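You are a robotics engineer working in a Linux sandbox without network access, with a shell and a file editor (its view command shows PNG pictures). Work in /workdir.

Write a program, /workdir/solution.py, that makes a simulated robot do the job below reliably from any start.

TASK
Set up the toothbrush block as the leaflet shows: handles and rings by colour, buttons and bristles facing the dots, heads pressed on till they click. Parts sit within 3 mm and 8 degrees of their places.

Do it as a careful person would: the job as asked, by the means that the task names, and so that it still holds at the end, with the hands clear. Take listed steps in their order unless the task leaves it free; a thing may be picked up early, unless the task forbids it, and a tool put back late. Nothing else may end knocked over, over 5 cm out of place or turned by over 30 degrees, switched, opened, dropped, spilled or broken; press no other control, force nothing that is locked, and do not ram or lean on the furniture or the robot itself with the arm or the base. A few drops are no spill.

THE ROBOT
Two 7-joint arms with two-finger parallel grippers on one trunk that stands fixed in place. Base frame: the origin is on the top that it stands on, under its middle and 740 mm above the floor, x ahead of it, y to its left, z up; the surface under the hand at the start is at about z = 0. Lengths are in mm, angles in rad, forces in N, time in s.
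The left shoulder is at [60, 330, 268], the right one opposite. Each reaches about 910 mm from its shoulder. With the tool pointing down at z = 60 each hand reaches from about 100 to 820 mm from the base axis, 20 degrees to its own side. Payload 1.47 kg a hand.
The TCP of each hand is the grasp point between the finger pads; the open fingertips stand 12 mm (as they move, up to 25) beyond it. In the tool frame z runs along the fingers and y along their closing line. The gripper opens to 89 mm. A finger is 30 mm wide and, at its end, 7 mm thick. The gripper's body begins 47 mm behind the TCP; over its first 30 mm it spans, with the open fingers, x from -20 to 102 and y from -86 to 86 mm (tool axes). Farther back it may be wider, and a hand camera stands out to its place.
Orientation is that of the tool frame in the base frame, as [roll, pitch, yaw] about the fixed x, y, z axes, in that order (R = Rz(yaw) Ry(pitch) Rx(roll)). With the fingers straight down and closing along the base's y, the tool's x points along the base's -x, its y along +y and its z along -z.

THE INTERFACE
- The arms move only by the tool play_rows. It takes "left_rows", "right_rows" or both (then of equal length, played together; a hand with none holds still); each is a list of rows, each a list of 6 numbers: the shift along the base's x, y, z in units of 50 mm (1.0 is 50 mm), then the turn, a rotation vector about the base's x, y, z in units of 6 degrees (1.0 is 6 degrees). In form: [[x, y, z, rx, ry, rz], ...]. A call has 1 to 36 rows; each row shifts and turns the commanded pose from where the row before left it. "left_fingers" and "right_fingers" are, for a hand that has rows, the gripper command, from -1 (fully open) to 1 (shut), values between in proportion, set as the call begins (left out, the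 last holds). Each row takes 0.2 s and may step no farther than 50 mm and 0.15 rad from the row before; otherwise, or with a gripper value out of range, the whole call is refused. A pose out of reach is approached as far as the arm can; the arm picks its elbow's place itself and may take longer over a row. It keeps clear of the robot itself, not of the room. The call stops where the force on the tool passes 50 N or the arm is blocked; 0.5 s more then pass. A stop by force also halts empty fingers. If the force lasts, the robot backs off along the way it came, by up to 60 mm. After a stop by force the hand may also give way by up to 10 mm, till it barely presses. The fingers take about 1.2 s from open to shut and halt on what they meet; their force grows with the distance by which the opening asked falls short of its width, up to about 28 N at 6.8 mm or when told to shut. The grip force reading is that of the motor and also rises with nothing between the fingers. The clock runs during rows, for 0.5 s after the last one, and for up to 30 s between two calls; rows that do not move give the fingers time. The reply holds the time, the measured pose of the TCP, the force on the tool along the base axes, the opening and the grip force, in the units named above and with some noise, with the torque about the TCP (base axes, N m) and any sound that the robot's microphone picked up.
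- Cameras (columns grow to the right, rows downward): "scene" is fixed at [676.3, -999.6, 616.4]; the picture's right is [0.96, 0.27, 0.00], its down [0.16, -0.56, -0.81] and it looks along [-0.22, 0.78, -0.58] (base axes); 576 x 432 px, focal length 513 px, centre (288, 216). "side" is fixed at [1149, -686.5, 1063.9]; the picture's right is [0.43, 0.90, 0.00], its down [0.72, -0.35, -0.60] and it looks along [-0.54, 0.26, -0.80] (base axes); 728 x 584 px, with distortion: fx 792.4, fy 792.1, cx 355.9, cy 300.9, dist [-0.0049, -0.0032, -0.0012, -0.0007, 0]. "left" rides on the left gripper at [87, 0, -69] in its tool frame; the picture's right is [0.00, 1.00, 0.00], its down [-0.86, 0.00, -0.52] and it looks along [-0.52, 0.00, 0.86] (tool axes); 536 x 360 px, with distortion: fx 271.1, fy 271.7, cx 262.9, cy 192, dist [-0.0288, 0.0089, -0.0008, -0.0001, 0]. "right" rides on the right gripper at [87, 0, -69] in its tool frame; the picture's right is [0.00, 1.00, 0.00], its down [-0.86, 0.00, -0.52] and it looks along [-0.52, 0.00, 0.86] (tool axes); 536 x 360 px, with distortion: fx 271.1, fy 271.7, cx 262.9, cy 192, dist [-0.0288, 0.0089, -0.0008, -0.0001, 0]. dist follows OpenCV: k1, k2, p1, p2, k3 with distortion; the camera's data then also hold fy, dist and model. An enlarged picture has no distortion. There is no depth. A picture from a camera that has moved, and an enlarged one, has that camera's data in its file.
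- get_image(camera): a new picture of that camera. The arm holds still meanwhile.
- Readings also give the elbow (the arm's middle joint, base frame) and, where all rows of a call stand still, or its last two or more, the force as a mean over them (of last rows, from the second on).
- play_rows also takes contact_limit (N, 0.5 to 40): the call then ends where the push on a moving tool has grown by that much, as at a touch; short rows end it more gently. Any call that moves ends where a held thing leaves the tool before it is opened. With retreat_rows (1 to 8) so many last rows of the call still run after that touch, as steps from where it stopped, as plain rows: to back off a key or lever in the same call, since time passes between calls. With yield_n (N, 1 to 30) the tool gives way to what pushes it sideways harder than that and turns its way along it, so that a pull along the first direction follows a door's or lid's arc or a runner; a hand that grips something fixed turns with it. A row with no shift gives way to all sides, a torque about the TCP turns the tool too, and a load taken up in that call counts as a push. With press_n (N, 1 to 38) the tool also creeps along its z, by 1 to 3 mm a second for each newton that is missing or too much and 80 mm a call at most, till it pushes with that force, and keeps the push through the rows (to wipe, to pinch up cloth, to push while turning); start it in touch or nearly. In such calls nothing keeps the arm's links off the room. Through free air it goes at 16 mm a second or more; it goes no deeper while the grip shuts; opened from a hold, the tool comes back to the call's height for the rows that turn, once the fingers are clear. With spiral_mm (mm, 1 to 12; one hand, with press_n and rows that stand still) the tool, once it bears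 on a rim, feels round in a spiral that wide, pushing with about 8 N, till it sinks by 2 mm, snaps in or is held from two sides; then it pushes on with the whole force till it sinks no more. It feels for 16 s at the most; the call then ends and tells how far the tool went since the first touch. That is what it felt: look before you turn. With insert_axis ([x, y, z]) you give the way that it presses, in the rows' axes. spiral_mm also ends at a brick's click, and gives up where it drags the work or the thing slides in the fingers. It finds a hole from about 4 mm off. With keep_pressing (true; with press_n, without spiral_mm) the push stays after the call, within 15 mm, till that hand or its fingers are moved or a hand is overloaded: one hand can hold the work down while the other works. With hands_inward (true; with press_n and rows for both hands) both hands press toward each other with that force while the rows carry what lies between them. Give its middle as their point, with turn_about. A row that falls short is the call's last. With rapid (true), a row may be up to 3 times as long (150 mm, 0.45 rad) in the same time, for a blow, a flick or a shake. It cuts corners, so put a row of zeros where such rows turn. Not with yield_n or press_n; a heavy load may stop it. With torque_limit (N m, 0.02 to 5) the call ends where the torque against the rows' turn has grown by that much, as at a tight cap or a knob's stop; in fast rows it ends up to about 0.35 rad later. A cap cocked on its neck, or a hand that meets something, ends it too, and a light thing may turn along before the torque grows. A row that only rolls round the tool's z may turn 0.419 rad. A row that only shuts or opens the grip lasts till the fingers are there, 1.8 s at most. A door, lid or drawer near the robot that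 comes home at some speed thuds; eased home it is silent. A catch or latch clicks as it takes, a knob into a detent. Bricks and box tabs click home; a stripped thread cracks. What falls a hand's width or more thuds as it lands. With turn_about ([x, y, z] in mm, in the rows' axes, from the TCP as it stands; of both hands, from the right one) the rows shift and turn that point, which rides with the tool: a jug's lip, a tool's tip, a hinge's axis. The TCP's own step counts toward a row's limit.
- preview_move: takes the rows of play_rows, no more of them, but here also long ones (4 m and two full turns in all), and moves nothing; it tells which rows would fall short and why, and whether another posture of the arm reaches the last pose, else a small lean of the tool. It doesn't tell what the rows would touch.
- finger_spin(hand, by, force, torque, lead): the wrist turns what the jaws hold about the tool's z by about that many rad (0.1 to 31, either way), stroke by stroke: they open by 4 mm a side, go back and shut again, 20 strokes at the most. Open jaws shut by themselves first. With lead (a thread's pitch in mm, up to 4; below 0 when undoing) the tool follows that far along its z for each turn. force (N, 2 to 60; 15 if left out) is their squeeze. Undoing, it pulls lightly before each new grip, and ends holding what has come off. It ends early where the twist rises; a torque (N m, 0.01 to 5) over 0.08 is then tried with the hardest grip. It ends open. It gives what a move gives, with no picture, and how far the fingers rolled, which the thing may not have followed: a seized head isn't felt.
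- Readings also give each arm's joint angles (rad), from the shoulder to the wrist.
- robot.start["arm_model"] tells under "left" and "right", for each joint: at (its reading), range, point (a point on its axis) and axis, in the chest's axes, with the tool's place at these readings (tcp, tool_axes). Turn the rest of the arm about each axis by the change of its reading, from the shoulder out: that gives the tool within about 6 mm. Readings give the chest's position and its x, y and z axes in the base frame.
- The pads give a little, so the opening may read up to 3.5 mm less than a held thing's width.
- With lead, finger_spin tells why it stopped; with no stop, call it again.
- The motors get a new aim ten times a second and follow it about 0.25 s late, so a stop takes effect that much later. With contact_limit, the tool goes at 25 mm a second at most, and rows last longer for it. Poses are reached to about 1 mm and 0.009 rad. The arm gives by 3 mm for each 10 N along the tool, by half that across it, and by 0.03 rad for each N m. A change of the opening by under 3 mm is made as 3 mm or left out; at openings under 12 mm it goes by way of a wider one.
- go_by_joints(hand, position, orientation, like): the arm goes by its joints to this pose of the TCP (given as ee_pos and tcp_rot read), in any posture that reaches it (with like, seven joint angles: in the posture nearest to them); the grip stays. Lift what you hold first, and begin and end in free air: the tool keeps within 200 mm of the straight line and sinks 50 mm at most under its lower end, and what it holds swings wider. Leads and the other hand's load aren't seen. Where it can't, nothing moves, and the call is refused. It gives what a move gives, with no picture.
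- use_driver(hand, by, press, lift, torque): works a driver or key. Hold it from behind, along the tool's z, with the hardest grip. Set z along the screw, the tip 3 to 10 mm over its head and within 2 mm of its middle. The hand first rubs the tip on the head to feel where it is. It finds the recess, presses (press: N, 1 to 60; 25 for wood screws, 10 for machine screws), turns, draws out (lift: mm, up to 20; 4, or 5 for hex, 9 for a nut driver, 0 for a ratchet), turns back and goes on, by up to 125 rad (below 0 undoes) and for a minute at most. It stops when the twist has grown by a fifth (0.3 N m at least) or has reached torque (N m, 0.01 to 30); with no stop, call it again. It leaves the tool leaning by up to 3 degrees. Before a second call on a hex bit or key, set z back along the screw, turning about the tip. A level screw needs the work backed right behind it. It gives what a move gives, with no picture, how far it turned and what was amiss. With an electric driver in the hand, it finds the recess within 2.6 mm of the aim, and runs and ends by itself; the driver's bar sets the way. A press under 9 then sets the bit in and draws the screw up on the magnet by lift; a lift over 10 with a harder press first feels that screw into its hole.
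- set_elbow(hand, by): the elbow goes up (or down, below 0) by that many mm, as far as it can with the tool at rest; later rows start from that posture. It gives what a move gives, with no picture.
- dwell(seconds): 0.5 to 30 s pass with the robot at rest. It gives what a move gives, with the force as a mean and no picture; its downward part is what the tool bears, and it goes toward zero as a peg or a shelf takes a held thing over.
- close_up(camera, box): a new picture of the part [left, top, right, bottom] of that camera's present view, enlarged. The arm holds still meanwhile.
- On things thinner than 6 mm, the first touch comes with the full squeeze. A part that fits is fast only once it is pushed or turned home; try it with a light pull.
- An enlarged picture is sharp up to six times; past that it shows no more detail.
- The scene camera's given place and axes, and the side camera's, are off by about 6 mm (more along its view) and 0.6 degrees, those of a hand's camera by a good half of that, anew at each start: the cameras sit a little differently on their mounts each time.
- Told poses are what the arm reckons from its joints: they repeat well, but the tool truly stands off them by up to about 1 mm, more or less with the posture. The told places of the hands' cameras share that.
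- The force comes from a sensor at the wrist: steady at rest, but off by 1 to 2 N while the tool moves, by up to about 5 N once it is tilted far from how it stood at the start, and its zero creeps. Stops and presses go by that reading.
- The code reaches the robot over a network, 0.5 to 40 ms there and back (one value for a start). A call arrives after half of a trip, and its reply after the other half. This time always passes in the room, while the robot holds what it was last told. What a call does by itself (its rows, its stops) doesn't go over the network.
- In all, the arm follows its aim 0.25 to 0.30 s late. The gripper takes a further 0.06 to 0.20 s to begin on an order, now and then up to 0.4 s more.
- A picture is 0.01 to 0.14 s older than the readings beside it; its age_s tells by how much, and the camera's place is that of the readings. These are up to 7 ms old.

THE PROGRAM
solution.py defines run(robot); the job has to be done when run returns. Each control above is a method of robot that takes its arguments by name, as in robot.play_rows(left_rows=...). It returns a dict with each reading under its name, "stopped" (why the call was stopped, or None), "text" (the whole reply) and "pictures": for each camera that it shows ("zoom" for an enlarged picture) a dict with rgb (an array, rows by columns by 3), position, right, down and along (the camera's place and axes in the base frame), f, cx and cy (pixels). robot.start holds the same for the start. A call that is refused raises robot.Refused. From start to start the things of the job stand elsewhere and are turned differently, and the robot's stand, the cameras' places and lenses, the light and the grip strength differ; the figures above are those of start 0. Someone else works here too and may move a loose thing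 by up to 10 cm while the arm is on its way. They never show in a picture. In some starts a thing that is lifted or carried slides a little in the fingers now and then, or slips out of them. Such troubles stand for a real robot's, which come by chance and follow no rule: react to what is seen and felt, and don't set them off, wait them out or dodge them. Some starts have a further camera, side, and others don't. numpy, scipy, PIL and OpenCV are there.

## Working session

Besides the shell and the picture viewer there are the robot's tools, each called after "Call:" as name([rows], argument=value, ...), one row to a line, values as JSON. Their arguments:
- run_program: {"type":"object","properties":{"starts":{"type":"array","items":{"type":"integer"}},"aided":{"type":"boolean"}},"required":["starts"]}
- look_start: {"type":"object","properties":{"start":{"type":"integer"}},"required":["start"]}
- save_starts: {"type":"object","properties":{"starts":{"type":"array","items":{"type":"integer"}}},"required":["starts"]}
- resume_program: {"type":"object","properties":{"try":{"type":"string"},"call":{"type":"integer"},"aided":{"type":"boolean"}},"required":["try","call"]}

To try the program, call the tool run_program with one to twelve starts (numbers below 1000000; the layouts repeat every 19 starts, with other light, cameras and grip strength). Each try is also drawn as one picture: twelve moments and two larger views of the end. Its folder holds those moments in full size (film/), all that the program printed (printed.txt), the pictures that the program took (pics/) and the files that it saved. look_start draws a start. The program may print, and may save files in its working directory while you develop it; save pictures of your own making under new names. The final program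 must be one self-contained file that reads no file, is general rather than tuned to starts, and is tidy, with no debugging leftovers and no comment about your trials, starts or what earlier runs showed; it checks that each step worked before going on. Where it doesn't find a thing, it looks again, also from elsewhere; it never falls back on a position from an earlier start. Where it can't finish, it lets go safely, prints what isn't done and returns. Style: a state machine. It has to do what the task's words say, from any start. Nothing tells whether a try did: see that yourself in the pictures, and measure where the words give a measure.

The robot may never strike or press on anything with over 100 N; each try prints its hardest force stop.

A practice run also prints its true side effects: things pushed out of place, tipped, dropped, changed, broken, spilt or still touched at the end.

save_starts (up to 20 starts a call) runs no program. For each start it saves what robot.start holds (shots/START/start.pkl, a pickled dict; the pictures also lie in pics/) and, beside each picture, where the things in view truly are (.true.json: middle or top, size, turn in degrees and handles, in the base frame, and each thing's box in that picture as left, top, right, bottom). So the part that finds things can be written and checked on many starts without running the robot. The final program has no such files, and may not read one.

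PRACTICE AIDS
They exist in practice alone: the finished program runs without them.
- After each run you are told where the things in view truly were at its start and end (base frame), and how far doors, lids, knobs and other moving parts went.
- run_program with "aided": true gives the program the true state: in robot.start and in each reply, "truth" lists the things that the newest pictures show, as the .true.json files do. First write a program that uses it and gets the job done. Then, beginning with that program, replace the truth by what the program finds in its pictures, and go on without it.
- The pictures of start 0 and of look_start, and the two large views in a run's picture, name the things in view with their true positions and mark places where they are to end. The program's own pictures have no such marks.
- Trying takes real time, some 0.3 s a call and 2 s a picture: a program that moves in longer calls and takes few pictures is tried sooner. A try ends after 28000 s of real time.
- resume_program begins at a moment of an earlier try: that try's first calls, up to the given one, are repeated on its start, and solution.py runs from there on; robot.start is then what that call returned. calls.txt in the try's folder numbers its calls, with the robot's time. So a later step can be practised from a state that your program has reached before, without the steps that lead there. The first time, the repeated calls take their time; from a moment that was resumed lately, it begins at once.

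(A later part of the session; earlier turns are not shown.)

```bash
cd /workdir && cat src/c_vision.py
```

```text
# --------------------------------------------------------------------------- pictures

PAINTS = ("teal", "pink", "green", "blue", "grey", "cool", "plain", "dark", "light", "any")


def ramp(values, none, full):
    return np.clip((values - none) / (full - none), 0, 1)


class View:
    """A picture without distortion, with its camera's pose and the solids of the hand that shows in it."""

    def __init__(self, picture, mount=np.eye(4), opening=None):
        self.rgb = np.ascontiguousarray(picture["rgb"])
        self.focus = np.array([picture["f"], picture.get("fy", picture["f"])])
        self.centre = np.array([picture["cx"], picture["cy"]]) - 0.5
        self.size = np.array(self.rgb.shape[1::-1])
        if "dist" in picture:
            matrix = np.vstack([np.column_stack([np.diag(self.focus), self.centre]), UP])
            maps = cv2.initUndistortRectifyMap(matrix, np.array(picture["dist"], float), None, matrix,
                                               self.size.tolist(), cv2.CV_32FC1)
            self.rgb = cv2.remap(self.rgb, *maps, cv2.INTER_LINEAR, borderMode=cv2.BORDER_REPLICATE)
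        axes = np.column_stack([picture[axis] for axis in ("right", "down", "along")])
        self.told = frame(picture["position"], Rotation.from_matrix(axes).as_rotvec())
        self.pose = self.told @ mount
        self.tool = self.told @ inverse(LENS)
        self.fingers = [] if opening is None else [solid.at(self.tool) for solid in finger_solids(opening)]

    @property
    def eye(self):
        return self.pose[:3, 3]

    def project(self, points):
        seen = (points - self.eye) @ self.pose[:3, :3]
        return self.centre + self.focus * seen[..., :2] / np.maximum(seen[..., 2:], 1)

    def scale(self, point):
        """Pixels a millimetre."""
        return self.focus[0] / max((point - self.eye) @ self.pose[:3, 2], 30)

    def frames(self, pixels, border=3):
        return np.all((pixels > border) & (pixels < self.size - 1 - border), axis=-1)

    def sees(self, points, blockers=()):
        seen = self.frames(self.project(points))
        for solid in [*self.fingers, *blockers]:
            seen &= ~solid.hides(self.eye, points)
        return seen

    def in_front(self, blockers, point, radius):
        """Those of the solids that stand near the sight line to a point."""
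        line = np.linspace(self.eye, point, 24)
        return [solid for solid in blockers if solid.distance(line).min() < radius + 15]

    def tones(self):
        return cv2.GaussianBlur(np.log(self.rgb.astype(np.float32) + 25), (0, 0), 0.8)

    def paints(self):
        """One map for each of PAINTS; a step of 1 is a clear one, and above 0.5 a pixel may have that paint."""
        red, green, blue = np.moveaxis(np.log(cv2.GaussianBlur(self.rgb.astype(np.float32), (0, 0), 0.7) + 8), 2, 0)
        redder, yellower, warmth, light = red - green, green - blue, red - blue, (red + green + blue) / 3
        darker = (cv2.blur(light, (91, 91)) - light) / 0.3
        return np.dstack([
            ramp(-redder, -0.05, 0.3) * ramp(yellower + 0.5 * redder, 0.4, 0.15) * ramp(yellower, -0.1, -0.02),
            ramp(redder - yellower, 0.1, 0.3),
            ramp(-redder, 0.03, 0.2) * ramp(yellower + 0.35 * redder, -0.03, 0.06),
            ramp(-warmth, -0.14, 0.1) * ramp(redder, -0.6, -0.4),
            ramp(np.abs(warmth - 0.05), 0.4, 0.2) * ramp(np.percentile(red[::4, ::4], 75) - red, 0.1, 0.35),
            (0.48 - np.clip(warmth, -0.3, 0.8)) / 0.3,
            -np.abs(redder) / 0.3,
            0.5 + darker,
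            0.5 - darker,
            light / 0.3]).astype(np.float32)

    def spots(self, pixels):
        """Rows and columns of the pixels nearest to these places."""
        places = np.clip(np.rint(pixels), 0, self.size - 1).astype(int)
        return places[..., 1], places[..., 0]


class Outline:
    """The edges of a thing that a view would show if it had a given pose."""

    def __init__(self, thing, pose, view, blockers=None, most=400):
        kind = thing.kind
        chosen, bounding = kind.showing(apply(inverse(pose), view.eye))
        points = apply(pose, kind.edges[chosen, 0])
        kept = np.arange(len(chosen)) if blockers is None else np.flatnonzero(view.sees(points, blockers))
        self.share = len(kept) / max(len(chosen), 1)
        kept = kept[np.linspace(0, len(kept) - 1, min(most, len(kept))).astype(int)]
        edges = kind.edges[chosen[kept]] @ pose[:3, :3].T
        self.view, self.points, self.bounding = view, points[kept], bounding[kept]
        self.owners = kind.owners[chosen[kept]]
        self.paints = np.array([thing.paint(piece.paint) for piece in kind.pieces])[self.owners]
        self.scale = view.scale(apply(pose, UP * kind.height / 2))
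        self.pixels = view.project(self.points)
        across = unit(view.project(self.points + 0.1 * edges[:, 1]) - self.pixels)[:, ::-1] * (1, -1)
        outward = view.project(self.points + 0.1 * (edges[:, 2] + edges[:, 3])) - self.pixels
        self.normals = across * np.where(np.sum(across * outward, 1) < 0, -1, 1)[:, None]

    def slopes(self, ways, pivot):
        """Pixels that each edge moves along its normal when the thing moves in each of the ways."""
        moves = ways[:, None, :3] + np.cross(ways[:, None, 3:], self.points - pivot)
        return 100 * np.sum((self.view.project(self.points + 0.01 * moves) - self.pixels) * self.normals, 2).T

    def support(self, slack, shifts=np.zeros((1, 3))):
        """How well the picture bears out each edge (-1 to 1) within a slack in mm, for each shift of the thing."""
        view, reach = self.view, self.normals * max(1.6, slack * self.scale)
        pixels = view.project(self.points + shifts[:, None])
        inside, outside = view.spots(pixels - reach), view.spots(pixels + reach)
        painted = np.clip(view.paints[(*inside, self.paints)] - view.paints[(*outside, self.paints)], -1, 1)
        painted = np.where(self.paints == PAINTS.index("any"), np.abs(painted), painted)
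        contrast = np.minimum(np.abs(view.tones[inside] - view.tones[outside]).sum(-1) / 0.4, 1)
        return np.where(self.bounding, 0.75 * painted + 0.25 * contrast, 0.4 * contrast) * view.frames(pixels)

    def offsets(self, slack):
        """Pixels along each edge's normal to the nearest clear step in the picture, and how clear that is."""
        if not len(self.points):
            return np.zeros((2, 0))
        reach = max(2.0, slack * self.scale)
        steps = np.arange(-np.ceil(reach) - 2, np.ceil(reach) + 2.1, 0.5)
        places = (self.pixels[:, None] + steps[:, None] * self.normals[:, None]).astype(np.float32)
        along = (self.normals[:, None, ::-1] * (1.5, -1.5)).astype(np.float32)
        tones = sum(cv2.remap(self.view.tones, places + side * along, None, cv2.INTER_LINEAR,
                              borderMode=cv2.BORDER_REPLICATE) for side in (-1, 0, 1)) / 3
        slope = length(tones[:, 4:] - tones[:, :-4]) / 2
        before, here, after, steps = slope[:, :-2], slope[:, 1:-1], slope[:, 2:], steps[3:-3]
        paint = self.view.paints[(*self.view.spots(places), self.paints[:, None])]
        fitting = 1 + 2 * self.bounding[:, None] * np.clip(paint[:, :-6] - paint[:, 6:], 0, 1)
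        worth = ((here >= before) & (here > after)) * fitting * np.sqrt(here) * np.exp(-0.7 * (steps / reach) ** 2)
        best = np.arange(len(worth)), worth.argmax(1)
        fine = 0.25 * (after[best] - before[best]) / np.maximum(2 * here[best] - before[best] - after[best], 1e-6)
        return steps[best[1]] + np.clip(fine, -0.5, 0.5), ramp(here[best], 0.012, 0.05) * (worth[best] > 0)

    def hits(self):
        """How well each edge lies on one of the picture (0 to 1)."""
        offsets, clear = self.offsets(0.6)
        return clear * (np.abs(offsets) < max(1.0, 0.35 * self.scale))


# --------------------------------------------------------------------------- fitting shapes to pictures

@dataclass
class Fit:
    pose: np.ndarray
    sharp: float    # the share of the outline that lies on edges of the picture
    painted: float  # how well the colours agree
    share: float    # the share of the outline that is in sight
    evidence: float  # the count of edges that speak for the pose, less those against it
    weakest: float  # the least sharpness in any one view

    @property
    def worth(self):
        return self.sharp + self.painted


def freedom(shifts, turns=()):
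    """Ways in which a pose may be off, as rows of shift and turn, each as long as that error is likely to be."""
    return np.array([(*shift, 0, 0, 0) for shift in shifts] + [(0, 0, 0, *turn) for turn in turns], float)


ON_TABLE = freedom([(10, 0, 0), (0, 10, 0), (0, 0, 0.3)], [(0, 0, 0.1)])
TIPPING = freedom([(10, 0, 0), (0, 10, 0), (0, 0, 0.3)], 0.1 * np.eye(3))
ANY_WAY = freedom(10 * np.eye(3), 0.15 * np.eye(3))
WOBBLE = (1, 1, 4)      # by how much one view may disagree with the others, along its camera's axes


def nudged(pose, change, pivot):
    return frame(pivot + change[:3], change[3:]) @ frame(-pivot) @ pose


def grid(reach, step):
    """Level shifts that fill a square."""
    counts = np.arange(-round(reach / step), round(reach / step) + 1) * step
    return np.array([(x, y, 0.0) for x in counts for y in counts])


def outlines(thing, pose, views, blockers, most=400, biases=None):
    """A thing's outline in each view.  A bias is the shift by which one view disagrees with the others."""
    middle, radius = apply(pose, UP * thing.kind.height / 2), np.hypot(thing.kind.height / 2, thing.kind.radius)
    return [Outline(thing, shifted(pose, bias), view, view.in_front(blockers, middle, radius), most)
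            for view, bias in zip(views, np.zeros((len(views), 3)) if biases is None else biases)]


def slide(thing, pose, views, blockers, reach):
    """The best pose among level shifts, from coarse to fine."""
    while reach > 1.2:
        step = max(reach / 7, 0.5)
        shifts = grid(reach, step)
        support = np.hstack([line.support(step, shifts) for line in outlines(thing, pose, views, blockers, 150)])
        worth = support.sum(1) / max(support.shape[1], 1) - 0.02 * length(shifts) / reach
        pose, reach = shifted(pose, shifts[worth.argmax()]), 1.5 * step
    return pose


def fit(thing, pose, views, blockers=(), ways=ON_TABLE, reach=8.0, slacks=(2, 1.4, 1, 0.7, 0.45, 0.3)):
    """The better of the fits from the pose that is expected and from the likeliest one within reach."""
    likeliest = slide(thing, pose, views, blockers, reach)
    starts = [likeliest] + [pose] * bool(length((likeliest - pose)[:3, 3]) > 1)
    return max((refine(thing, start, views, blockers, ways, slacks) for start in starts), key=lambda seen: seen.evidence)


def refine(thing, pose, views, blockers, ways, slacks):
    """Draws a thing's outline onto the edges in the views.  Of several views, each may be a little off."""
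    wobbles = np.array([(view.pose[:3, :3] * WOBBLE).T for view in views]) * (len(views) > 1)
    used = np.zeros(len(ways) + 3 * len(views))

    def drawn():
        return outlines(thing, pose, views, blockers, biases=(used[len(ways):].reshape(-1, 1, 3) @ wobbles)[:, 0])

    for slack in slacks:
        lines, pivot = drawn(), apply(pose, UP * thing.kind.height / 2)
        slopes = np.hstack([np.vstack([line.slopes(ways, pivot) for line in lines]),
                            block_diag(*(line.slopes(freedom(wobble), pivot) for line, wobble in zip(lines, wobbles)))])
        offsets, clear = np.hstack([line.offsets(slack) for line in lines])
        spread = np.hstack([np.full(len(line.points), max(0.6, 0.3 * slack * line.scale)) for line in lines])
        change = np.zeros(len(used))
        for widen in (3, 2, 1, 1):
            weighted = slopes.T * 0.15 * clear / (1 + ((offsets - slopes @ change) / (widen * spread)) ** 2) ** 2
            change = np.linalg.solve(weighted @ slopes + np.eye(len(used)), weighted @ offsets - used)
        used += change
        pose = nudged(pose, change[:len(ways)] @ ways, pivot)
    return judge(pose, drawn())


def judge(pose, lines):
    sharp = np.array([line.hits() @ line.bounding for line in lines])
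    counts = np.array([line.bounding.sum() for line in lines])
    painted = sum(np.maximum(line.support(1.0), line.support(2.6))[0] @ line.bounding for line in lines)
    count = max(counts.sum(), 12)
    return Fit(pose, sharp.sum() / count, painted / count, max(line.share for line in lines),
               1.4 * sharp.sum() + 0.6 * painted - 0.9 * counts.sum(), ((sharp + 3) / (counts + 3)).min())


def fit_held(part, views, blockers, felt):
    """Fits a part between the pads.  It may have slid along its axis, unless its height has just been felt."""
    (ahead, across, _), axis = views[0].tool[:3, :3].T, part.pose[:3, 2]
    sliding = unit(np.cross(across, axis)) if felt else 3 * axis
    ways = freedom([sliding, across], [0.01 * across, 0.003 * ahead, 0.004 * axis])

    def agreement(seen):
        lines = outlines(part, seen.pose, views, blockers)
        telling = np.hstack([np.abs(line.slopes(ways[:1], 0)[:, 0]) / line.scale for line in lines])
        return (np.hstack([line.hits() for line in lines]) @ telling / max(telling.sum(), 1)
                - 0.01 * length((seen.pose - part.pose)[:3, 3]))

    slips = [slip for slip in range(-18, 7, 3) if abs(slip) <= (0 if felt else part.kind.height / 3)]
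    return max((fit(part, shifted(part.pose, slip * axis), views, blockers, ways, 0) for slip in slips), key=agreement)


def attitudes(kind, pose, leaning):
    """Poses of a part that a coarse look cannot tell from this one."""
    middle = apply(pose, UP * kind.height / 2)
    if kind is RING:
        tilts = range(18, 91, 18) if middle[2] < 2 * BLOCK_TOP else ()
        tips = [np.zeros(3)] + [tip for tilt in tilts for tip in circle(tilt * DEG, 0, 6 + tilt // 6)]
        return [frame(middle, tip) @ frame(-UP * kind.height / 2) for tip in tips]
    spins = [spun(pose, turn) for turn in np.arange(0, kind.period or DEG, 9 * DEG)]
    tips = circle(9 * DEG, 0, 8) @ pose[:3, :3].T if leaning else ()
    righted = [frame(middle - UP * kind.height / 2)] * (kind is COVER)
    return spins + righted + [nudged(pose, np.hstack([np.zeros(3), tip]), middle) for tip in tips]


def likely_attitudes(thing, pose, views, blockers, shifts, slack):
    """The first attitude and up to three unlike ones that the pictures bear out best, each with its best shift."""
    poses = np.array(attitudes(thing.kind, pose, leaning=len(views) > 1))
    counts = np.zeros((len(poses), len(shifts)))
    for row, turned in zip(counts, poses):
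        for line in outlines(thing, turned, views, blockers):
            row += (line.support(slack, shifts) - 0.3) @ line.bounding
    chosen = []
    for index in np.argsort(-counts.max(1)):
        if all(length(turn_between(poses[other], poses[index])) > 25 * DEG for other in chosen):
            chosen.append(index)
    return [shifted(poses[index], shifts[counts[index].argmax()]) for index in {0, *chosen[:3]}]


def recognise(thing, pose, views, blockers=(), ways=ON_TABLE, reach=10.0, expected=()):
    """Fits a part whose attitude is not yet known.  With several views, it may lie anywhere along the first one."""
    middle = apply(pose, UP * thing.kind.height / 2)
    blockers = [solid for solid in blockers if solid.distance(middle) > 0]
    wide = grid(reach, 2)
    if len(views) > 1:
        wide = np.vstack([grid(2, 2) + way * unit(middle - views[0].eye) for way in np.arange(-reach, reach + 1, 2)])
    fits = [fit(thing, start, views, blockers, ways, 4) for start in (pose, *expected)]
    for shifts, slack in ((wide, 2.0), (grid(1, 1), 1.0)):
        starts = likely_attitudes(thing, pose, views, blockers, shifts, slack)
        fits += [fit(thing, start, views, blockers, ways, 0) for start in starts]
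        best = max(fits, key=lambda seen: seen.evidence)
        pose = best.pose
    return best


def find_button(handle, view, blockers):
    """How clearly and squarely one view shows a handle's button (up to 1), and the handle's pose turned to match."""
    ways = freedom(5 * view.pose[:3, :2].T, [*(0.02 * np.eye(3)), 0.1 * handle.pose[:3, 2]])
    pose = fit(handle, handle.pose, [view], blockers, ways[:-1], 0).pose
    square = spun(pose, azimuth_of(apply(inverse(pose), view.eye)) + np.pi / 2)

    def clearness(askew):
        line, = outlines(handle, spun(square, askew), [view], blockers, 2000)
        rim = line.bounding & (line.owners == HANDLE.pieces.index(BUTTON))
        return line.support(1.2)[0] @ rim / max(rim.sum(), 16)

    askew = max(np.arange(-72, 73, 6) * DEG, key=clearness)
    pose = fit(handle, spun(square, askew), [view], blockers, ways, 0).pose
    return clearness(askew) * np.cos(askew), spun(handle.pose, yaw_of(inverse(handle.pose) @ pose))


def search(thing, view, stances, blockers=(), most=3):
    """The likeliest poses of a thing in a whole picture.  A stance is a pose at the origin that it may have.

    An outline counts for more the better it is borne out on all of its sides, and for less
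    where a thing behind it may be what the picture shows.
    """
    kind, tile = thing.kind, 100.0
    cells = grid(tile / 2, kind.grain)
    tiles = grid(9 * tile, tile)
    tiles = tiles[(tiles[:, 0] >= -tile) & view.frames(view.project(tiles + UP * kind.height / 2), -60)]
    marked = view.paints[..., thing.paint(kind.mark[0])] > 0.5
    found = []
    for middle in tiles:
        spots, backed = {}, {}
        for stance in stances:
            mark = apply(stance, kind.mark[1])
            if (height := round(mark[2])) not in spots:
                pixels = view.project(middle + cells + UP * height)
                spots[height] = shifts = cells[marked[view.spots(pixels)] & view.frames(pixels)]
                if len(shifts):
                    rays = middle + shifts + UP * height - view.eye
                    seen, free = view.sees(view.eye + [rays, rays * view.eye[2] / (view.eye[2] - height)], blockers)
                    spots[height], backed[height] = shifts[seen], ~free[seen]
            if len(shifts := spots[height]):
                pose = shifted(stance, middle - mark * (1, 1, 0))
                line = Outline(thing, pose, view, most=70)
                sides = np.maximum(line.normals @ circle(1, 0, 8)[:, :2].T, 0) ** 2 * line.bounding[:, None]
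                support = line.support(0.8 * kind.grain, shifts) @ sides / np.maximum(sides.sum(0), 2)
                support = (support.mean(1) + support.min(1)) / 2 - 0.15 * backed[height]
                found.append((support.max(), shifted(pose, shifts[support.argmax()])))
    best = []
    for support, pose in sorted(found, key=lambda entry: -entry[0]):
        ends = apply(pose, [kind.mark[1], (0, 0, 0)])
        if support > 0.22 and all(length(ends - apply(other, [kind.mark[1], (0, 0, 0)])).max() > 20 for _, other in best):
            best.append((support, pose))
            if len(best) == most:
                break
    return best


def standing(kind, height=0.0):
    step = min(2.2 * kind.grain / kind.radius, np.pi / 4) if kind.radius > 20 else FULL_TURN
    return [upright(0, 0, height, yaw) for yaw in np.arange(0, kind.period or 1e-3, step)]


def fallen(kind):
    """The stances of a part that lies on its side."""
    centred, resting = frame(-UP * kind.height / 2), kind.solids[0].half[0]
    ways = circle(np.pi / 2, 0, 8 + int(1.6 * kind.height / kind.grain))
    return [spun(frame(UP * resting, way) @ centred, azimuth_of(way)) for way in ways]


def settled(part, pose):
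    """A measured pose without the slight tilt and height that are only noise."""
    if tilt_of(pose) > (9 if part.kind is RING else 4) * DEG:
        return pose
    foot, goal = apply(pose, UP * part.kind.height / 2) - UP * part.kind.height / 2, part.goal()[:3, 3]
    levels = [goal[2]] if length(foot - goal) < 5 else [0, RACK_TOP, BLOCK_TOP]
    return upright(*foot[:2], next((z for z in levels if abs(foot[2] - z) < 2.5), foot[2]), yaw_of(pose))
```

```bash
cd /workdir && cut -c1-220 runs/030_start46/printed.txt | sed -n '20,95p'; ls runs/030_start46 runs/030_start48; echo; grep -n "PLAN teal ring" runs/030_start48/printed.txt | head -2
```

```text
MEASURE  #41 216s
  [17] #44 measure teal handle 1 p0.81 s0.85 sh1.00 d 0.1 0.3 -0.0 err -0.2 0.6 -0.0 y0.2 t0.2/0
  [18] #47 measure teal handle 2 p0.77 s0.78 sh1.00 d 0.1 0.0 0.3 err -0.2 0.3 0.3 y-0.5 t0.0/0
MAKE_PLAN teal handle #47 232s
  plan right 2.0 (100, 26.5, 10, 0, None, 9) lean 12 [ 0.5 -0.9  0.   2.5 -0.   1.7 -0.1] [-0.  -0.2  0.   2.1  0.1  1.1  2.5] 
PICK teal handle #47 234s
  [19] #50 touch_up teal handle 1 p0.71 s0.88 sh1.00 d 0.2 -0.3 0.0 err -0.1 0.0 0.0 y-0.7 t0.0/0
  [20] #52 touch_up teal handle 1 p0.68 s0.77 sh1.00 d -0.3 -0.0 0.0 err -0.3 -0.0 0.0 y-0.7 t0.0/0
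    #61 grasp  [209.1, -255.6, 113.7] F [0.4, -0.1, 0.3] w 26.9  
    #63 move  [210.0, -254.3, 274.7] F [0.0, -0.1, 0.0] w 0.0 stopped in row 8 (right hand): the held thing left the tool {'heard': 'thud'}
PICK: the teal handle is not where it was expected
RECOVER teal handle #63 250s
REVIEW teal handle #65 252s
  [21] #68 confirm block 1 p0.89 s0.94 sh1.00 d -0.3 -0.5 0.1 err -0.1 -0.9 0.1 y0.2 t0.0/0
  [22] #70 confirm beaker 1 p0.84 s0.84 sh1.00 d -0.5 -0.2 0.0 err -0.6 -0.8 -0.5 y0.0 t0.0/0
  [23] #73 confirm tube 1 p0.81 s0.45 sh1.00 d -0.8 0.6 -0.0 err -0.4 0.1 0.0 y0.3 t0.0/0
  [24] #76 confirm pink cover 1 p0.93 s0.88 sh1.00 d -0.5 -0.9 0.0 err -1.4 -1.2 -0.0 y-0.0 t0.0/0
  [25] #77 confirm teal cover 1 p1.00 s0.86 sh1.00 d -1.3 0.1 0.0 err -1.5 -0.5 0.0 y-0.0 t0.0/0
  [26] #78 confirm pink head 1 p0.86 s0.73 sh1.00 d -0.4 -0.2 -0.0 err -0.6 -0.6 0.3 y3.9 t0.0/0
  [27] #79 confirm teal head 1 p0.92 s0.68 sh1.00 d -0.4 0.0 -0.0 err -0.6 -0.4 0.3 y0.3 t0.0/0
  [28] #81 confirm pink ring 1 p0.83 s0.88 sh1.00 d -0.6 -1.2 0.0 err 0.0 -1.5 0.0 y-0.0 t2.2/0
  [29] #82 confirm teal ring 1 p0.80 s0.89 sh1.00 d -0.8 -1.0 0.0 err 0.1 -1.5 0.0 y-0.0 t0.5/0
  [30] #85 confirm pink handle 1 p0.11 s0.06 sh1.00 d 4.8 -0.6 -0.0 err 10.2 -93.4 65.0 y4.9 t0.0/90
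  [31] #87 confirm pink handle 2 p0.10 s0.11 sh1.00 d 1.0 -1.4 -0.0 err 6.4 -94.2 65.0 y5.0 t0.0/90
  [32] #89 confirm pink handle 3 p0.12 s0.11 sh1.00 d 0.3 -0.9 0.0 err 5.6 -93.7 65.0 y4.0 t0.0/90
SURVEY teal handle #89 281s
  [33] #92 spot_parts teal handle 1 p0.87 s0.70 sh1.00 d -0.3 -2.1 -0.7 err -0.7 0.4 -0.5 y-147.1 t89.5/90
  [34] #93 spot_parts pink handle 1 p0.31 s0.15 sh0.89 d -4.0 -1.3 -0.0 err 21.0 -89.3 65.0 y60.0 t0.0/90
  [35] #100 spot_parts pink handle 1 p0.29 s0.16 sh1.00 d -7.4 -6.3 0.0 err 41.6 -30.3 65.0 y14.1 t0.0/90
  [36] #111 spot_parts pink handle 1 p0.41 s0.12 sh1.00 d 0.2 -6.3 0.0 err 5.2 -22.3 65.0 y-130.3 t0.0/90
  [37] #112 spot_parts pink handle 1 p0.77 s0.57 sh0.78 d 0.2 -11.3 6.8 err 1.1 4.6 -0.5 y153.1 t94.9/90
  [38] #113 spot_parts pink handle 1 p0.43 s0.17 sh1.00 d -6.2 6.8 0.0 err 2.8 38.8 65.0 y-138.9 t0.0/90
  [39] #114 spot_parts pink handle 1 p0.81 s0.47 sh0.71 d -1.7 -8.7 1.4 err -1.6 -21.3 -0.5 y-0.8 t91.0/90
  [40] #115 spot_parts pink handle 1 p0.36 s0.15 sh1.00 d -3.4 2.7 -0.0 err 1.6 -13.3 75.0 y-22.6 t0.0/90
  [41] #116 spot_parts pink handle 1 p0.89 s0.83 sh0.78 d -0.0 -1.6 -0.4 err 1.1 -1.4 9.5 y-71.0 t89.7/90
MEASURE teal handle #116 347s
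  [42] #118 measure teal handle 1 p0.83 s0.71 sh1.00 d 1.7 0.1 3.1 err 0.6 1.2 -0.5 y-91.6 t91.8/90
  [43] #120 measure teal handle 2 p0.91 s0.73 sh1.00 d -1.0 -0.9 -1.3 err -0.2 0.0 0.0 y-20.8 t90.4/90
MAKE_PLAN teal handle #128 369s
PLAN: there is no way to take the teal handle
RECOVER teal handle #128 371s
REVIEW teal handle #130 372s
  [44] #131 confirm block 1 p0.92 s0.96 sh0.89 d 0.0 -0.2 0.0 err 0.3 -0.6 0.0 y0.3 t0.0/0
  [45] #133 confirm beaker 1 p0.93 s0.90 sh1.00 d -0.2 0.6 -0.0 err -0.4 -0.0 -0.5 y0.0 t0.0/0
  [46] #136 confirm tube 1 p0.81 s0.57 sh1.00 d 0.9 0.2 0.0 err 1.3 -0.3 0.0 y4.8 t0.0/0
  [47] #139 confirm pink cover 1 p1.00 s0.80 sh1.00 d 0.0 -0.4 -0.0 err -0.9 -0.7 -0.0 y-0.0 t0.0/0
  [48] #141 confirm teal cover 1 p1.00 s0.92 sh1.00 d -0.3 0.6 -0.0 err -0.5 -0.1 -0.0 y0.0 t0.0/0
  [49] #142 confirm pink head 1 p0.88 s0.84 sh1.00 d 0.2 0.4 -0.0 err 0.0 0.1 0.3 y0.5 t0.0/0
  [50] #144 confirm teal head 1 p0.89 s0.90 sh1.00 d -0.3 -0.1 0.0 err -0.5 -0.5 0.4 y-0.8 t0.0/0
  [51] #145 confirm pink ring 1 p0.77 s0.91 sh1.00 d -0.6 -0.3 0.0 err 0.0 -0.7 0.0 y0.0 t2.2/0
  [52] #146 confirm teal ring 1 p0.95 s1.00 sh1.00 d -0.6 -0.2 0.0 err 0.3 -0.8 0.0 y-0.0 t0.5/0
  [53] #149 confirm pink handle 1 p0.78 s0.81 sh0.97 d 5.4 -0.9 -0.0 err 6.8 -2.4 9.5 y-71.2 t89.7/90
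  [54] #150 confirm teal handle 1 p0.83 s0.62 sh0.93 d -0.4 0.5 -0.0 err -0.3 0.0 0.0 y-175.2 t90.4/90
SURVEY teal handle #150 396s
MEASURE teal handle #150 397s
  [55] #152 measure teal handle 1 p0.90 s0.78 sh1.00 d -0.6 0.7 -0.6 err -0.5 0.2 -0.0 y4.5 t90.0/90
  [56] #154 measure teal handle 2 p0.89 s0.83 sh1.00 d 0.2 -0.3 -0.5 err -0.4 -0.0 -0.2 y-13.5 t89.7/90
MAKE_PLAN teal handle #162 426s
PLAN: there is no way to take the teal handle
RECOVER teal handle #162 427s
REVIEW teal handle #164 429s
  [57] #165 confirm block 1 p0.99 s0.96 sh0.44 d 0.0 0.1 -0.0 err 0.3 -0.3 -0.0 y0.2 t0.0/0
  [58] #168 confirm beaker 1 p0.94 s0.88 sh1.00 d -0.4 0.7 0.0 err -0.5 0.0 -0.5 y-0.0 t0.0/0
  [59] #171 confirm tube 1 p0.79 s0.58 sh1.00 d 0.4 0.0 0.0 err 0.8 -0.5 0.1 y5.3 t0.0/0
  [60] #174 confirm pink cover 1 p1.00 s0.90 sh1.00 d 0.0 -0.6 -0.0 err -0.9 -0.9 -0.0 y-0.0 t0.0/0
  [61] #176 confirm teal cover 1 p1.00 s0.92 sh1.00 d -0.2 0.2 -0.0 err -0.3 -0.4 -0.0 y-0.0 t0.0/0
  [62] #177 confirm pink head 1 p0.87 s0.83 sh1.00 d 0.4 0.1 -0.0 err 0.2 -0.2 0.3 y0.6 t0.0/0
  [63] #179 confirm teal head 1 p0.89 s0.90 sh1.00 d -0.3 0.2 0.0 err -0.5 -0.1 0.3 y-0.7 t0.0/0
  [64] #180 confirm pink ring 1 p0.77 s0.87 sh1.00 d -0.5 -0.2 0.0 err 0.1 -0.5 0.0 y0.0 t2.2/0
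  [65] #181 confirm teal ring 1 p0.96 s1.00 sh1.00 d -0.3 -0.0 0.0 err 0.5 -0.6 0.0 y0.0 t0.5/0
  [66] #184 confirm pink handle 1 p0.78 s0.80 sh0.97 d 5.4 -1.0 -0.0 err 6.7 -2.5 9.5 y-71.2 t89.7/90
  [67] #185 confirm teal handle 1 p0.83 s0.63 sh0.94 d 0.4 0.1 -0.0 err -0.0 0.1 -0.2 y-175.5 t89.7/90
SURVEY teal handle #185 452s
MEASURE teal handle #185 452s
  [68] #187 measure teal handle 1 p0.91 s0.70 sh1.00 d 0.7 0.9 2.3 err 0.3 0.9 -0.2 y22.5 t91.5/90
  [69] #189 measure teal handle 2 p0.89 s0.83 sh1.00 d -0.9 -0.8 -1.8 err -0.5 0.0 0.3 y3.8 t89.8/90
runs/030_start46:
calls.txt
film.png
log.pkl
printed.txt
solution.py

runs/030_start48:
calls.txt
film.png
log.pkl
printed.txt
solution.py

65:MAKE_PLAN teal ring #123 406s
```

View /workdir/runs/030_start46/film.png

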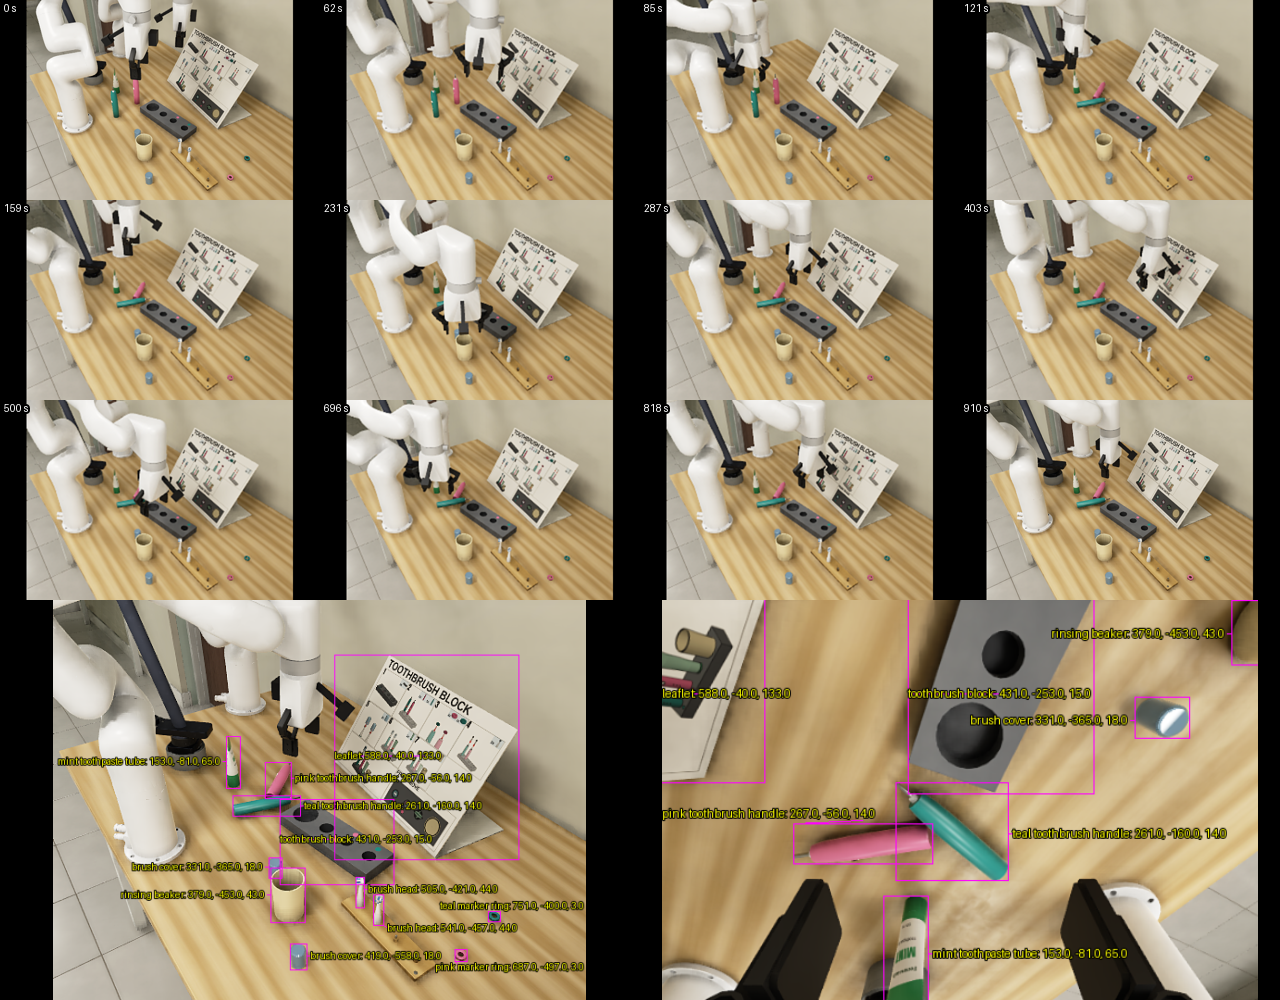

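```bash
cd /workdir && cut -c1-250 runs/030_start48/printed.txt | sed -n '58,125p'
```

```text
MEASURE pink handle #115 375s
  [39] #117 measure pink handle 1 p0.91 s0.91 sh0.87 d 0.5 -0.6 0.0 err 1.6 -0.5 0.4 y-0.3 t0.3/0
  [40] #119 measure pink handle 2 p0.87 s0.87 sh0.87 d -0.1 0.6 0.0 err 1.4 -0.2 0.4 y-1.1 t0.1/0
  seat [0.7 0.3 0. ] y-2.0 State.MEASURE
MEASURE pink handle #119 393s
  [41] #121 measure teal ring 1 p0.77 s0.67 sh0.98 d -5.9 1.5 0.0 err -2.3 -6.6 -10.0 y0.0 t6.0/0
  [42] #123 measure teal ring 2 p0.85 s0.94 sh1.00 d 3.5 6.6 10.6 err 1.2 -0.3 0.6 y-0.0 t1.8/0
MAKE_PLAN teal ring #123 406s
  plan right 4.5 (4.3, 20, 1.7, 6, None, 5) lean 0 [-0.3  0.2  0.   1.8  0.   1.1 -2. ] [ 0.1 -0.9  0.   2.7 -0.   1.3  0. ] 
PICK teal ring #123 415s
  [43] #126 touch_up teal ring 1 p0.67 s0.83 sh1.00 d 0.1 -0.1 0.0 err 1.3 -0.4 0.0 y-0.0 t0.0/0
  [44] #128 touch_up teal ring 1 p0.83 s0.87 sh1.00 d -0.7 -0.2 0.0 err 0.6 -0.6 0.0 y-0.0 t0.0/0
    #133 grasp  [578.6, -478.7, 37.3] F [0.2, 0.0, -0.2] w 20.5  
PLACE teal ring #135 432s
  [45] #139 see_held teal ring 1 p0.55 s0.88 sh0.92 d 0.0 -0.1 -0.5 err 0.7 -0.1 -0.2 y-0.0 t0.2/0
  [46] #139 see_load teal handle 1 p0.76 s0.90 sh0.62 d -0.2 0.2 0.0 err 0.4 0.5 0.0 y-0.3 t0.0/0
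  [47] #141 see_held teal ring 1 p0.60 s0.88 sh0.92 d -0.0 0.3 0.4 err 0.4 0.3 0.5 y-0.0 t0.3/0
  [48] #141 see_load teal handle 1 p0.81 s0.96 sh0.50 d -0.1 -0.0 0.0 err 0.2 0.5 0.0 y-0.3 t0.0/0
    #142 insert {'contact_limit': 4} [294.6, -304.3, 184.2] F [0.4, -0.2, 0.0] w 4.3 stopped in row 16 (right hand): TOUCH 
  [49] #144 see_held teal ring 1 p0.53 s0.46 sh0.19 d 0.5 -0.0 -0.0 err 0.8 0.4 17.9 y-0.0 t0.3/0
  [50] #144 see_load teal handle 1 p0.77 s0.62 sh0.41 d -0.6 -0.1 0.0 err 0.6 0.4 -2.0 y-0.3 t0.0/0
    #147 insert {'contact_limit': 4} [293.1, -304.2, 184.1] F [0.5, -0.2, 0.0] w 4.3 stopped in row 6 (right hand): TOUCH 
  [51] #149 see_held teal ring 1 p0.48 s0.55 sh0.19 d 0.5 -0.0 -0.0 err 1.8 0.4 18.1 y-0.0 t0.3/0
  [52] #149 see_load teal handle 1 p0.73 s0.63 sh0.42 d -0.5 -0.2 0.0 err 0.1 0.2 -2.0 y0.7 t0.0/0
    #155 insert {'contact_limit': 4} [293.0, -303.2, 184.3] F [0.5, 0.0, 0.0] w 4.3 stopped in row 6 (right hand): TOUCH 
  [53] #157 see_held teal ring 1 p0.47 s0.59 sh0.19 d -0.2 -0.1 0.0 err 1.9 0.0 17.8 y-0.0 t0.3/0
  [54] #157 see_load teal handle 1 p0.81 s0.57 sh0.39 d -2.4 0.9 0.0 err -2.3 0.1 -2.0 y0.7 t0.0/0
    #159 insert {'contact_limit': 4} [290.0, -302.4, 184.3] F [0.5, 0.1, 0.0] w 4.3 stopped in row 6 (right hand): TOUCH 
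  [55] #161 see_held teal ring 1 p0.55 s0.49 sh0.19 d -0.1 -0.0 0.0 err 0.3 -0.1 17.4 y0.0 t0.3/2
  [56] #161 see_load teal handle 1 p0.74 s0.56 sh0.42 d -1.1 0.5 0.0 err -2.4 0.6 -2.0 y0.7 t0.0/2
    #164 insert {'contact_limit': 4} [287.9, -302.7, 184.4] F [0.7, 0.0, -0.2] w 4.3 stopped in row 5 (right hand): TOUCH 
  [57] #166 see_held teal ring 1 p0.39 s0.52 sh0.18 d 0.2 0.2 -0.0 err 0.9 0.7 17.0 y-0.0 t0.3/3
  [58] #166 see_load teal handle 1 p0.69 s0.54 sh0.47 d -3.5 0.3 0.0 err -3.9 0.9 -3.0 y1.7 t0.0/3
    #170 insert {'contact_limit': 4} [284.8, -303.4, 184.6] F [0.3, -0.2, 0.1] w 4.3 stopped in row 5 (right hand): TOUCH 
  [59] #172 see_held teal ring 1 p0.40 s0.54 sh0.19 d 0.3 0.1 -0.0 err 0.8 0.0 17.4 y0.0 t0.3/4
  [60] #172 see_load teal handle 1 p0.71 s0.52 sh0.44 d -0.3 -1.1 0.0 err -3.2 0.8 -3.0 y1.7 t0.0/4
    #178 insert {'contact_limit': 4} [285.6, -304.8, 184.3] F [0.9, -0.3, -0.4] w 4.3 stopped in row 7 (right hand): TOUCH 
  [61] #180 see_held teal ring 1 p0.33 s0.56 sh0.20 d 0.1 0.1 -0.0 err 0.8 0.0 17.0 y-0.0 t0.3/3
  [62] #180 see_load teal handle 1 p0.73 s0.52 sh0.40 d -0.8 -0.9 0.0 err -5.0 -0.1 -3.0 y1.7 t0.0/3
PLACE: the teal ring does not go into its seat
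RECOVER teal ring #180 493s
    #181 recover  [285.4, -304.8, 186.6] F [0.2, 0.0, -1.5] w 4.3  
    #185 move {'contact_limit': 8} [580.1, -479.1, 202.7] F [0.6, 0.1, 0.1] w 4.3 stopped in row 1 (right hand): TOUCH 
RECOVER: the right hand did not get to its goal (stopped in row 1 (right hand): the force on the tool changed by as much as was asked; the commanded pose now lies on the row's line, as far along as the tool got)
RECOVER teal ring #185 503s
    #186 recover  [579.3, -479.0, 202.8] F [0.4, 0.0, 0.1] w 4.3  
    #189 move {'contact_limit': 8} [580.4, -478.8, 202.7] F [0.4, 0.0, 0.0] w 4.3 stopped in row 2 (right hand): TOUCH 
RECOVER: the right hand did not get to its goal (stopped in row 2 (right hand): the force on the tool changed by as much as was asked; the commanded pose now lies on the row's line, as far along as the tool got)
RECOVER teal ring #189 508s
    #190 recover  [579.3, -479.6, 202.7] F [0.7, 0.4, 0.0] w 4.3  
    #193 move {'contact_limit': 8} [580.2, -479.0, 202.4] F [0.2, -0.1, -0.2] w 4.3 stopped in row 2 (right hand): TOUCH 
RECOVER: the right hand did not get to its goal (stopped in row 2 (right hand): the force on the tool changed by as much as was asked; the commanded pose now lies on the row's line, as far along as the tool got)
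RECOVER teal ring #193 514s
    #194 recover  [579.3, -479.5, 202.5] F [0.5, 0.2, 0.1] w 4.3  
    #197 move {'contact_limit': 8} [580.0, -479.4, 202.1] F [0.4, -0.3, 0.2] w 4.3 stopped in row 1 (right hand): TOUCH 
RECOVER: the right hand did not get to its goal (stopped in row 1 (right hand): the force on the tool changed by as much as was asked; the commanded pose now lies on the row's line, as far along as the tool got)
RECOVER teal ring #197 520s
    #198 recover  [578.8, -479.4, 202.3] F [0.3, -0.4, -0.1] w 4.3  
    #201 move {'contact_limit': 8} [580.2, -479.2, 202.4] F [0.6, -0.2, -0.1] w 4.3 stopped in row 1 (right hand): TOUCH 
RECOVER: the right hand did not get to its goal (stopped in row 1 (right hand): the force on the tool changed by as much as was asked; the commanded pose now lies on the row's line, as far along as the tool got)
RECOVER teal ring #201 526s
    #202 recover  [579.7, -479.6, 202.4] F [0.5, -0.2, -1.0] w 4.3  
    #205 move {'contact_limit': 8} [580.2, -478.7, 202.1] F [0.3, 0.0, -0.3] w 4.3 stopped in row 2 (right hand): TOUCH 
RECOVER: the right hand did not get to its goal (stopped in row 2 (right hand): the force on the tool changed by as much as was asked; the commanded pose now lies on the row's line, as far along as the tool got)
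RECOVER teal ring #205 531s
    #206 recover  [579.2, -479.4, 202.1] F [0.4, 0.3, 0.0] w 4.3  
    #209 move {'contact_limit': 8} [579.8, -479.1, 202.0] F [0.7, 0.0, 0.1] w 4.3 stopped in row 1 (right hand): TOUCH 
RECOVER: the right hand did not get to its goal (stopped in row 1 (right hand): the force on the tool changed by as much as was asked; the commanded pose now lies on the row's line, as far along as the tool got)
```

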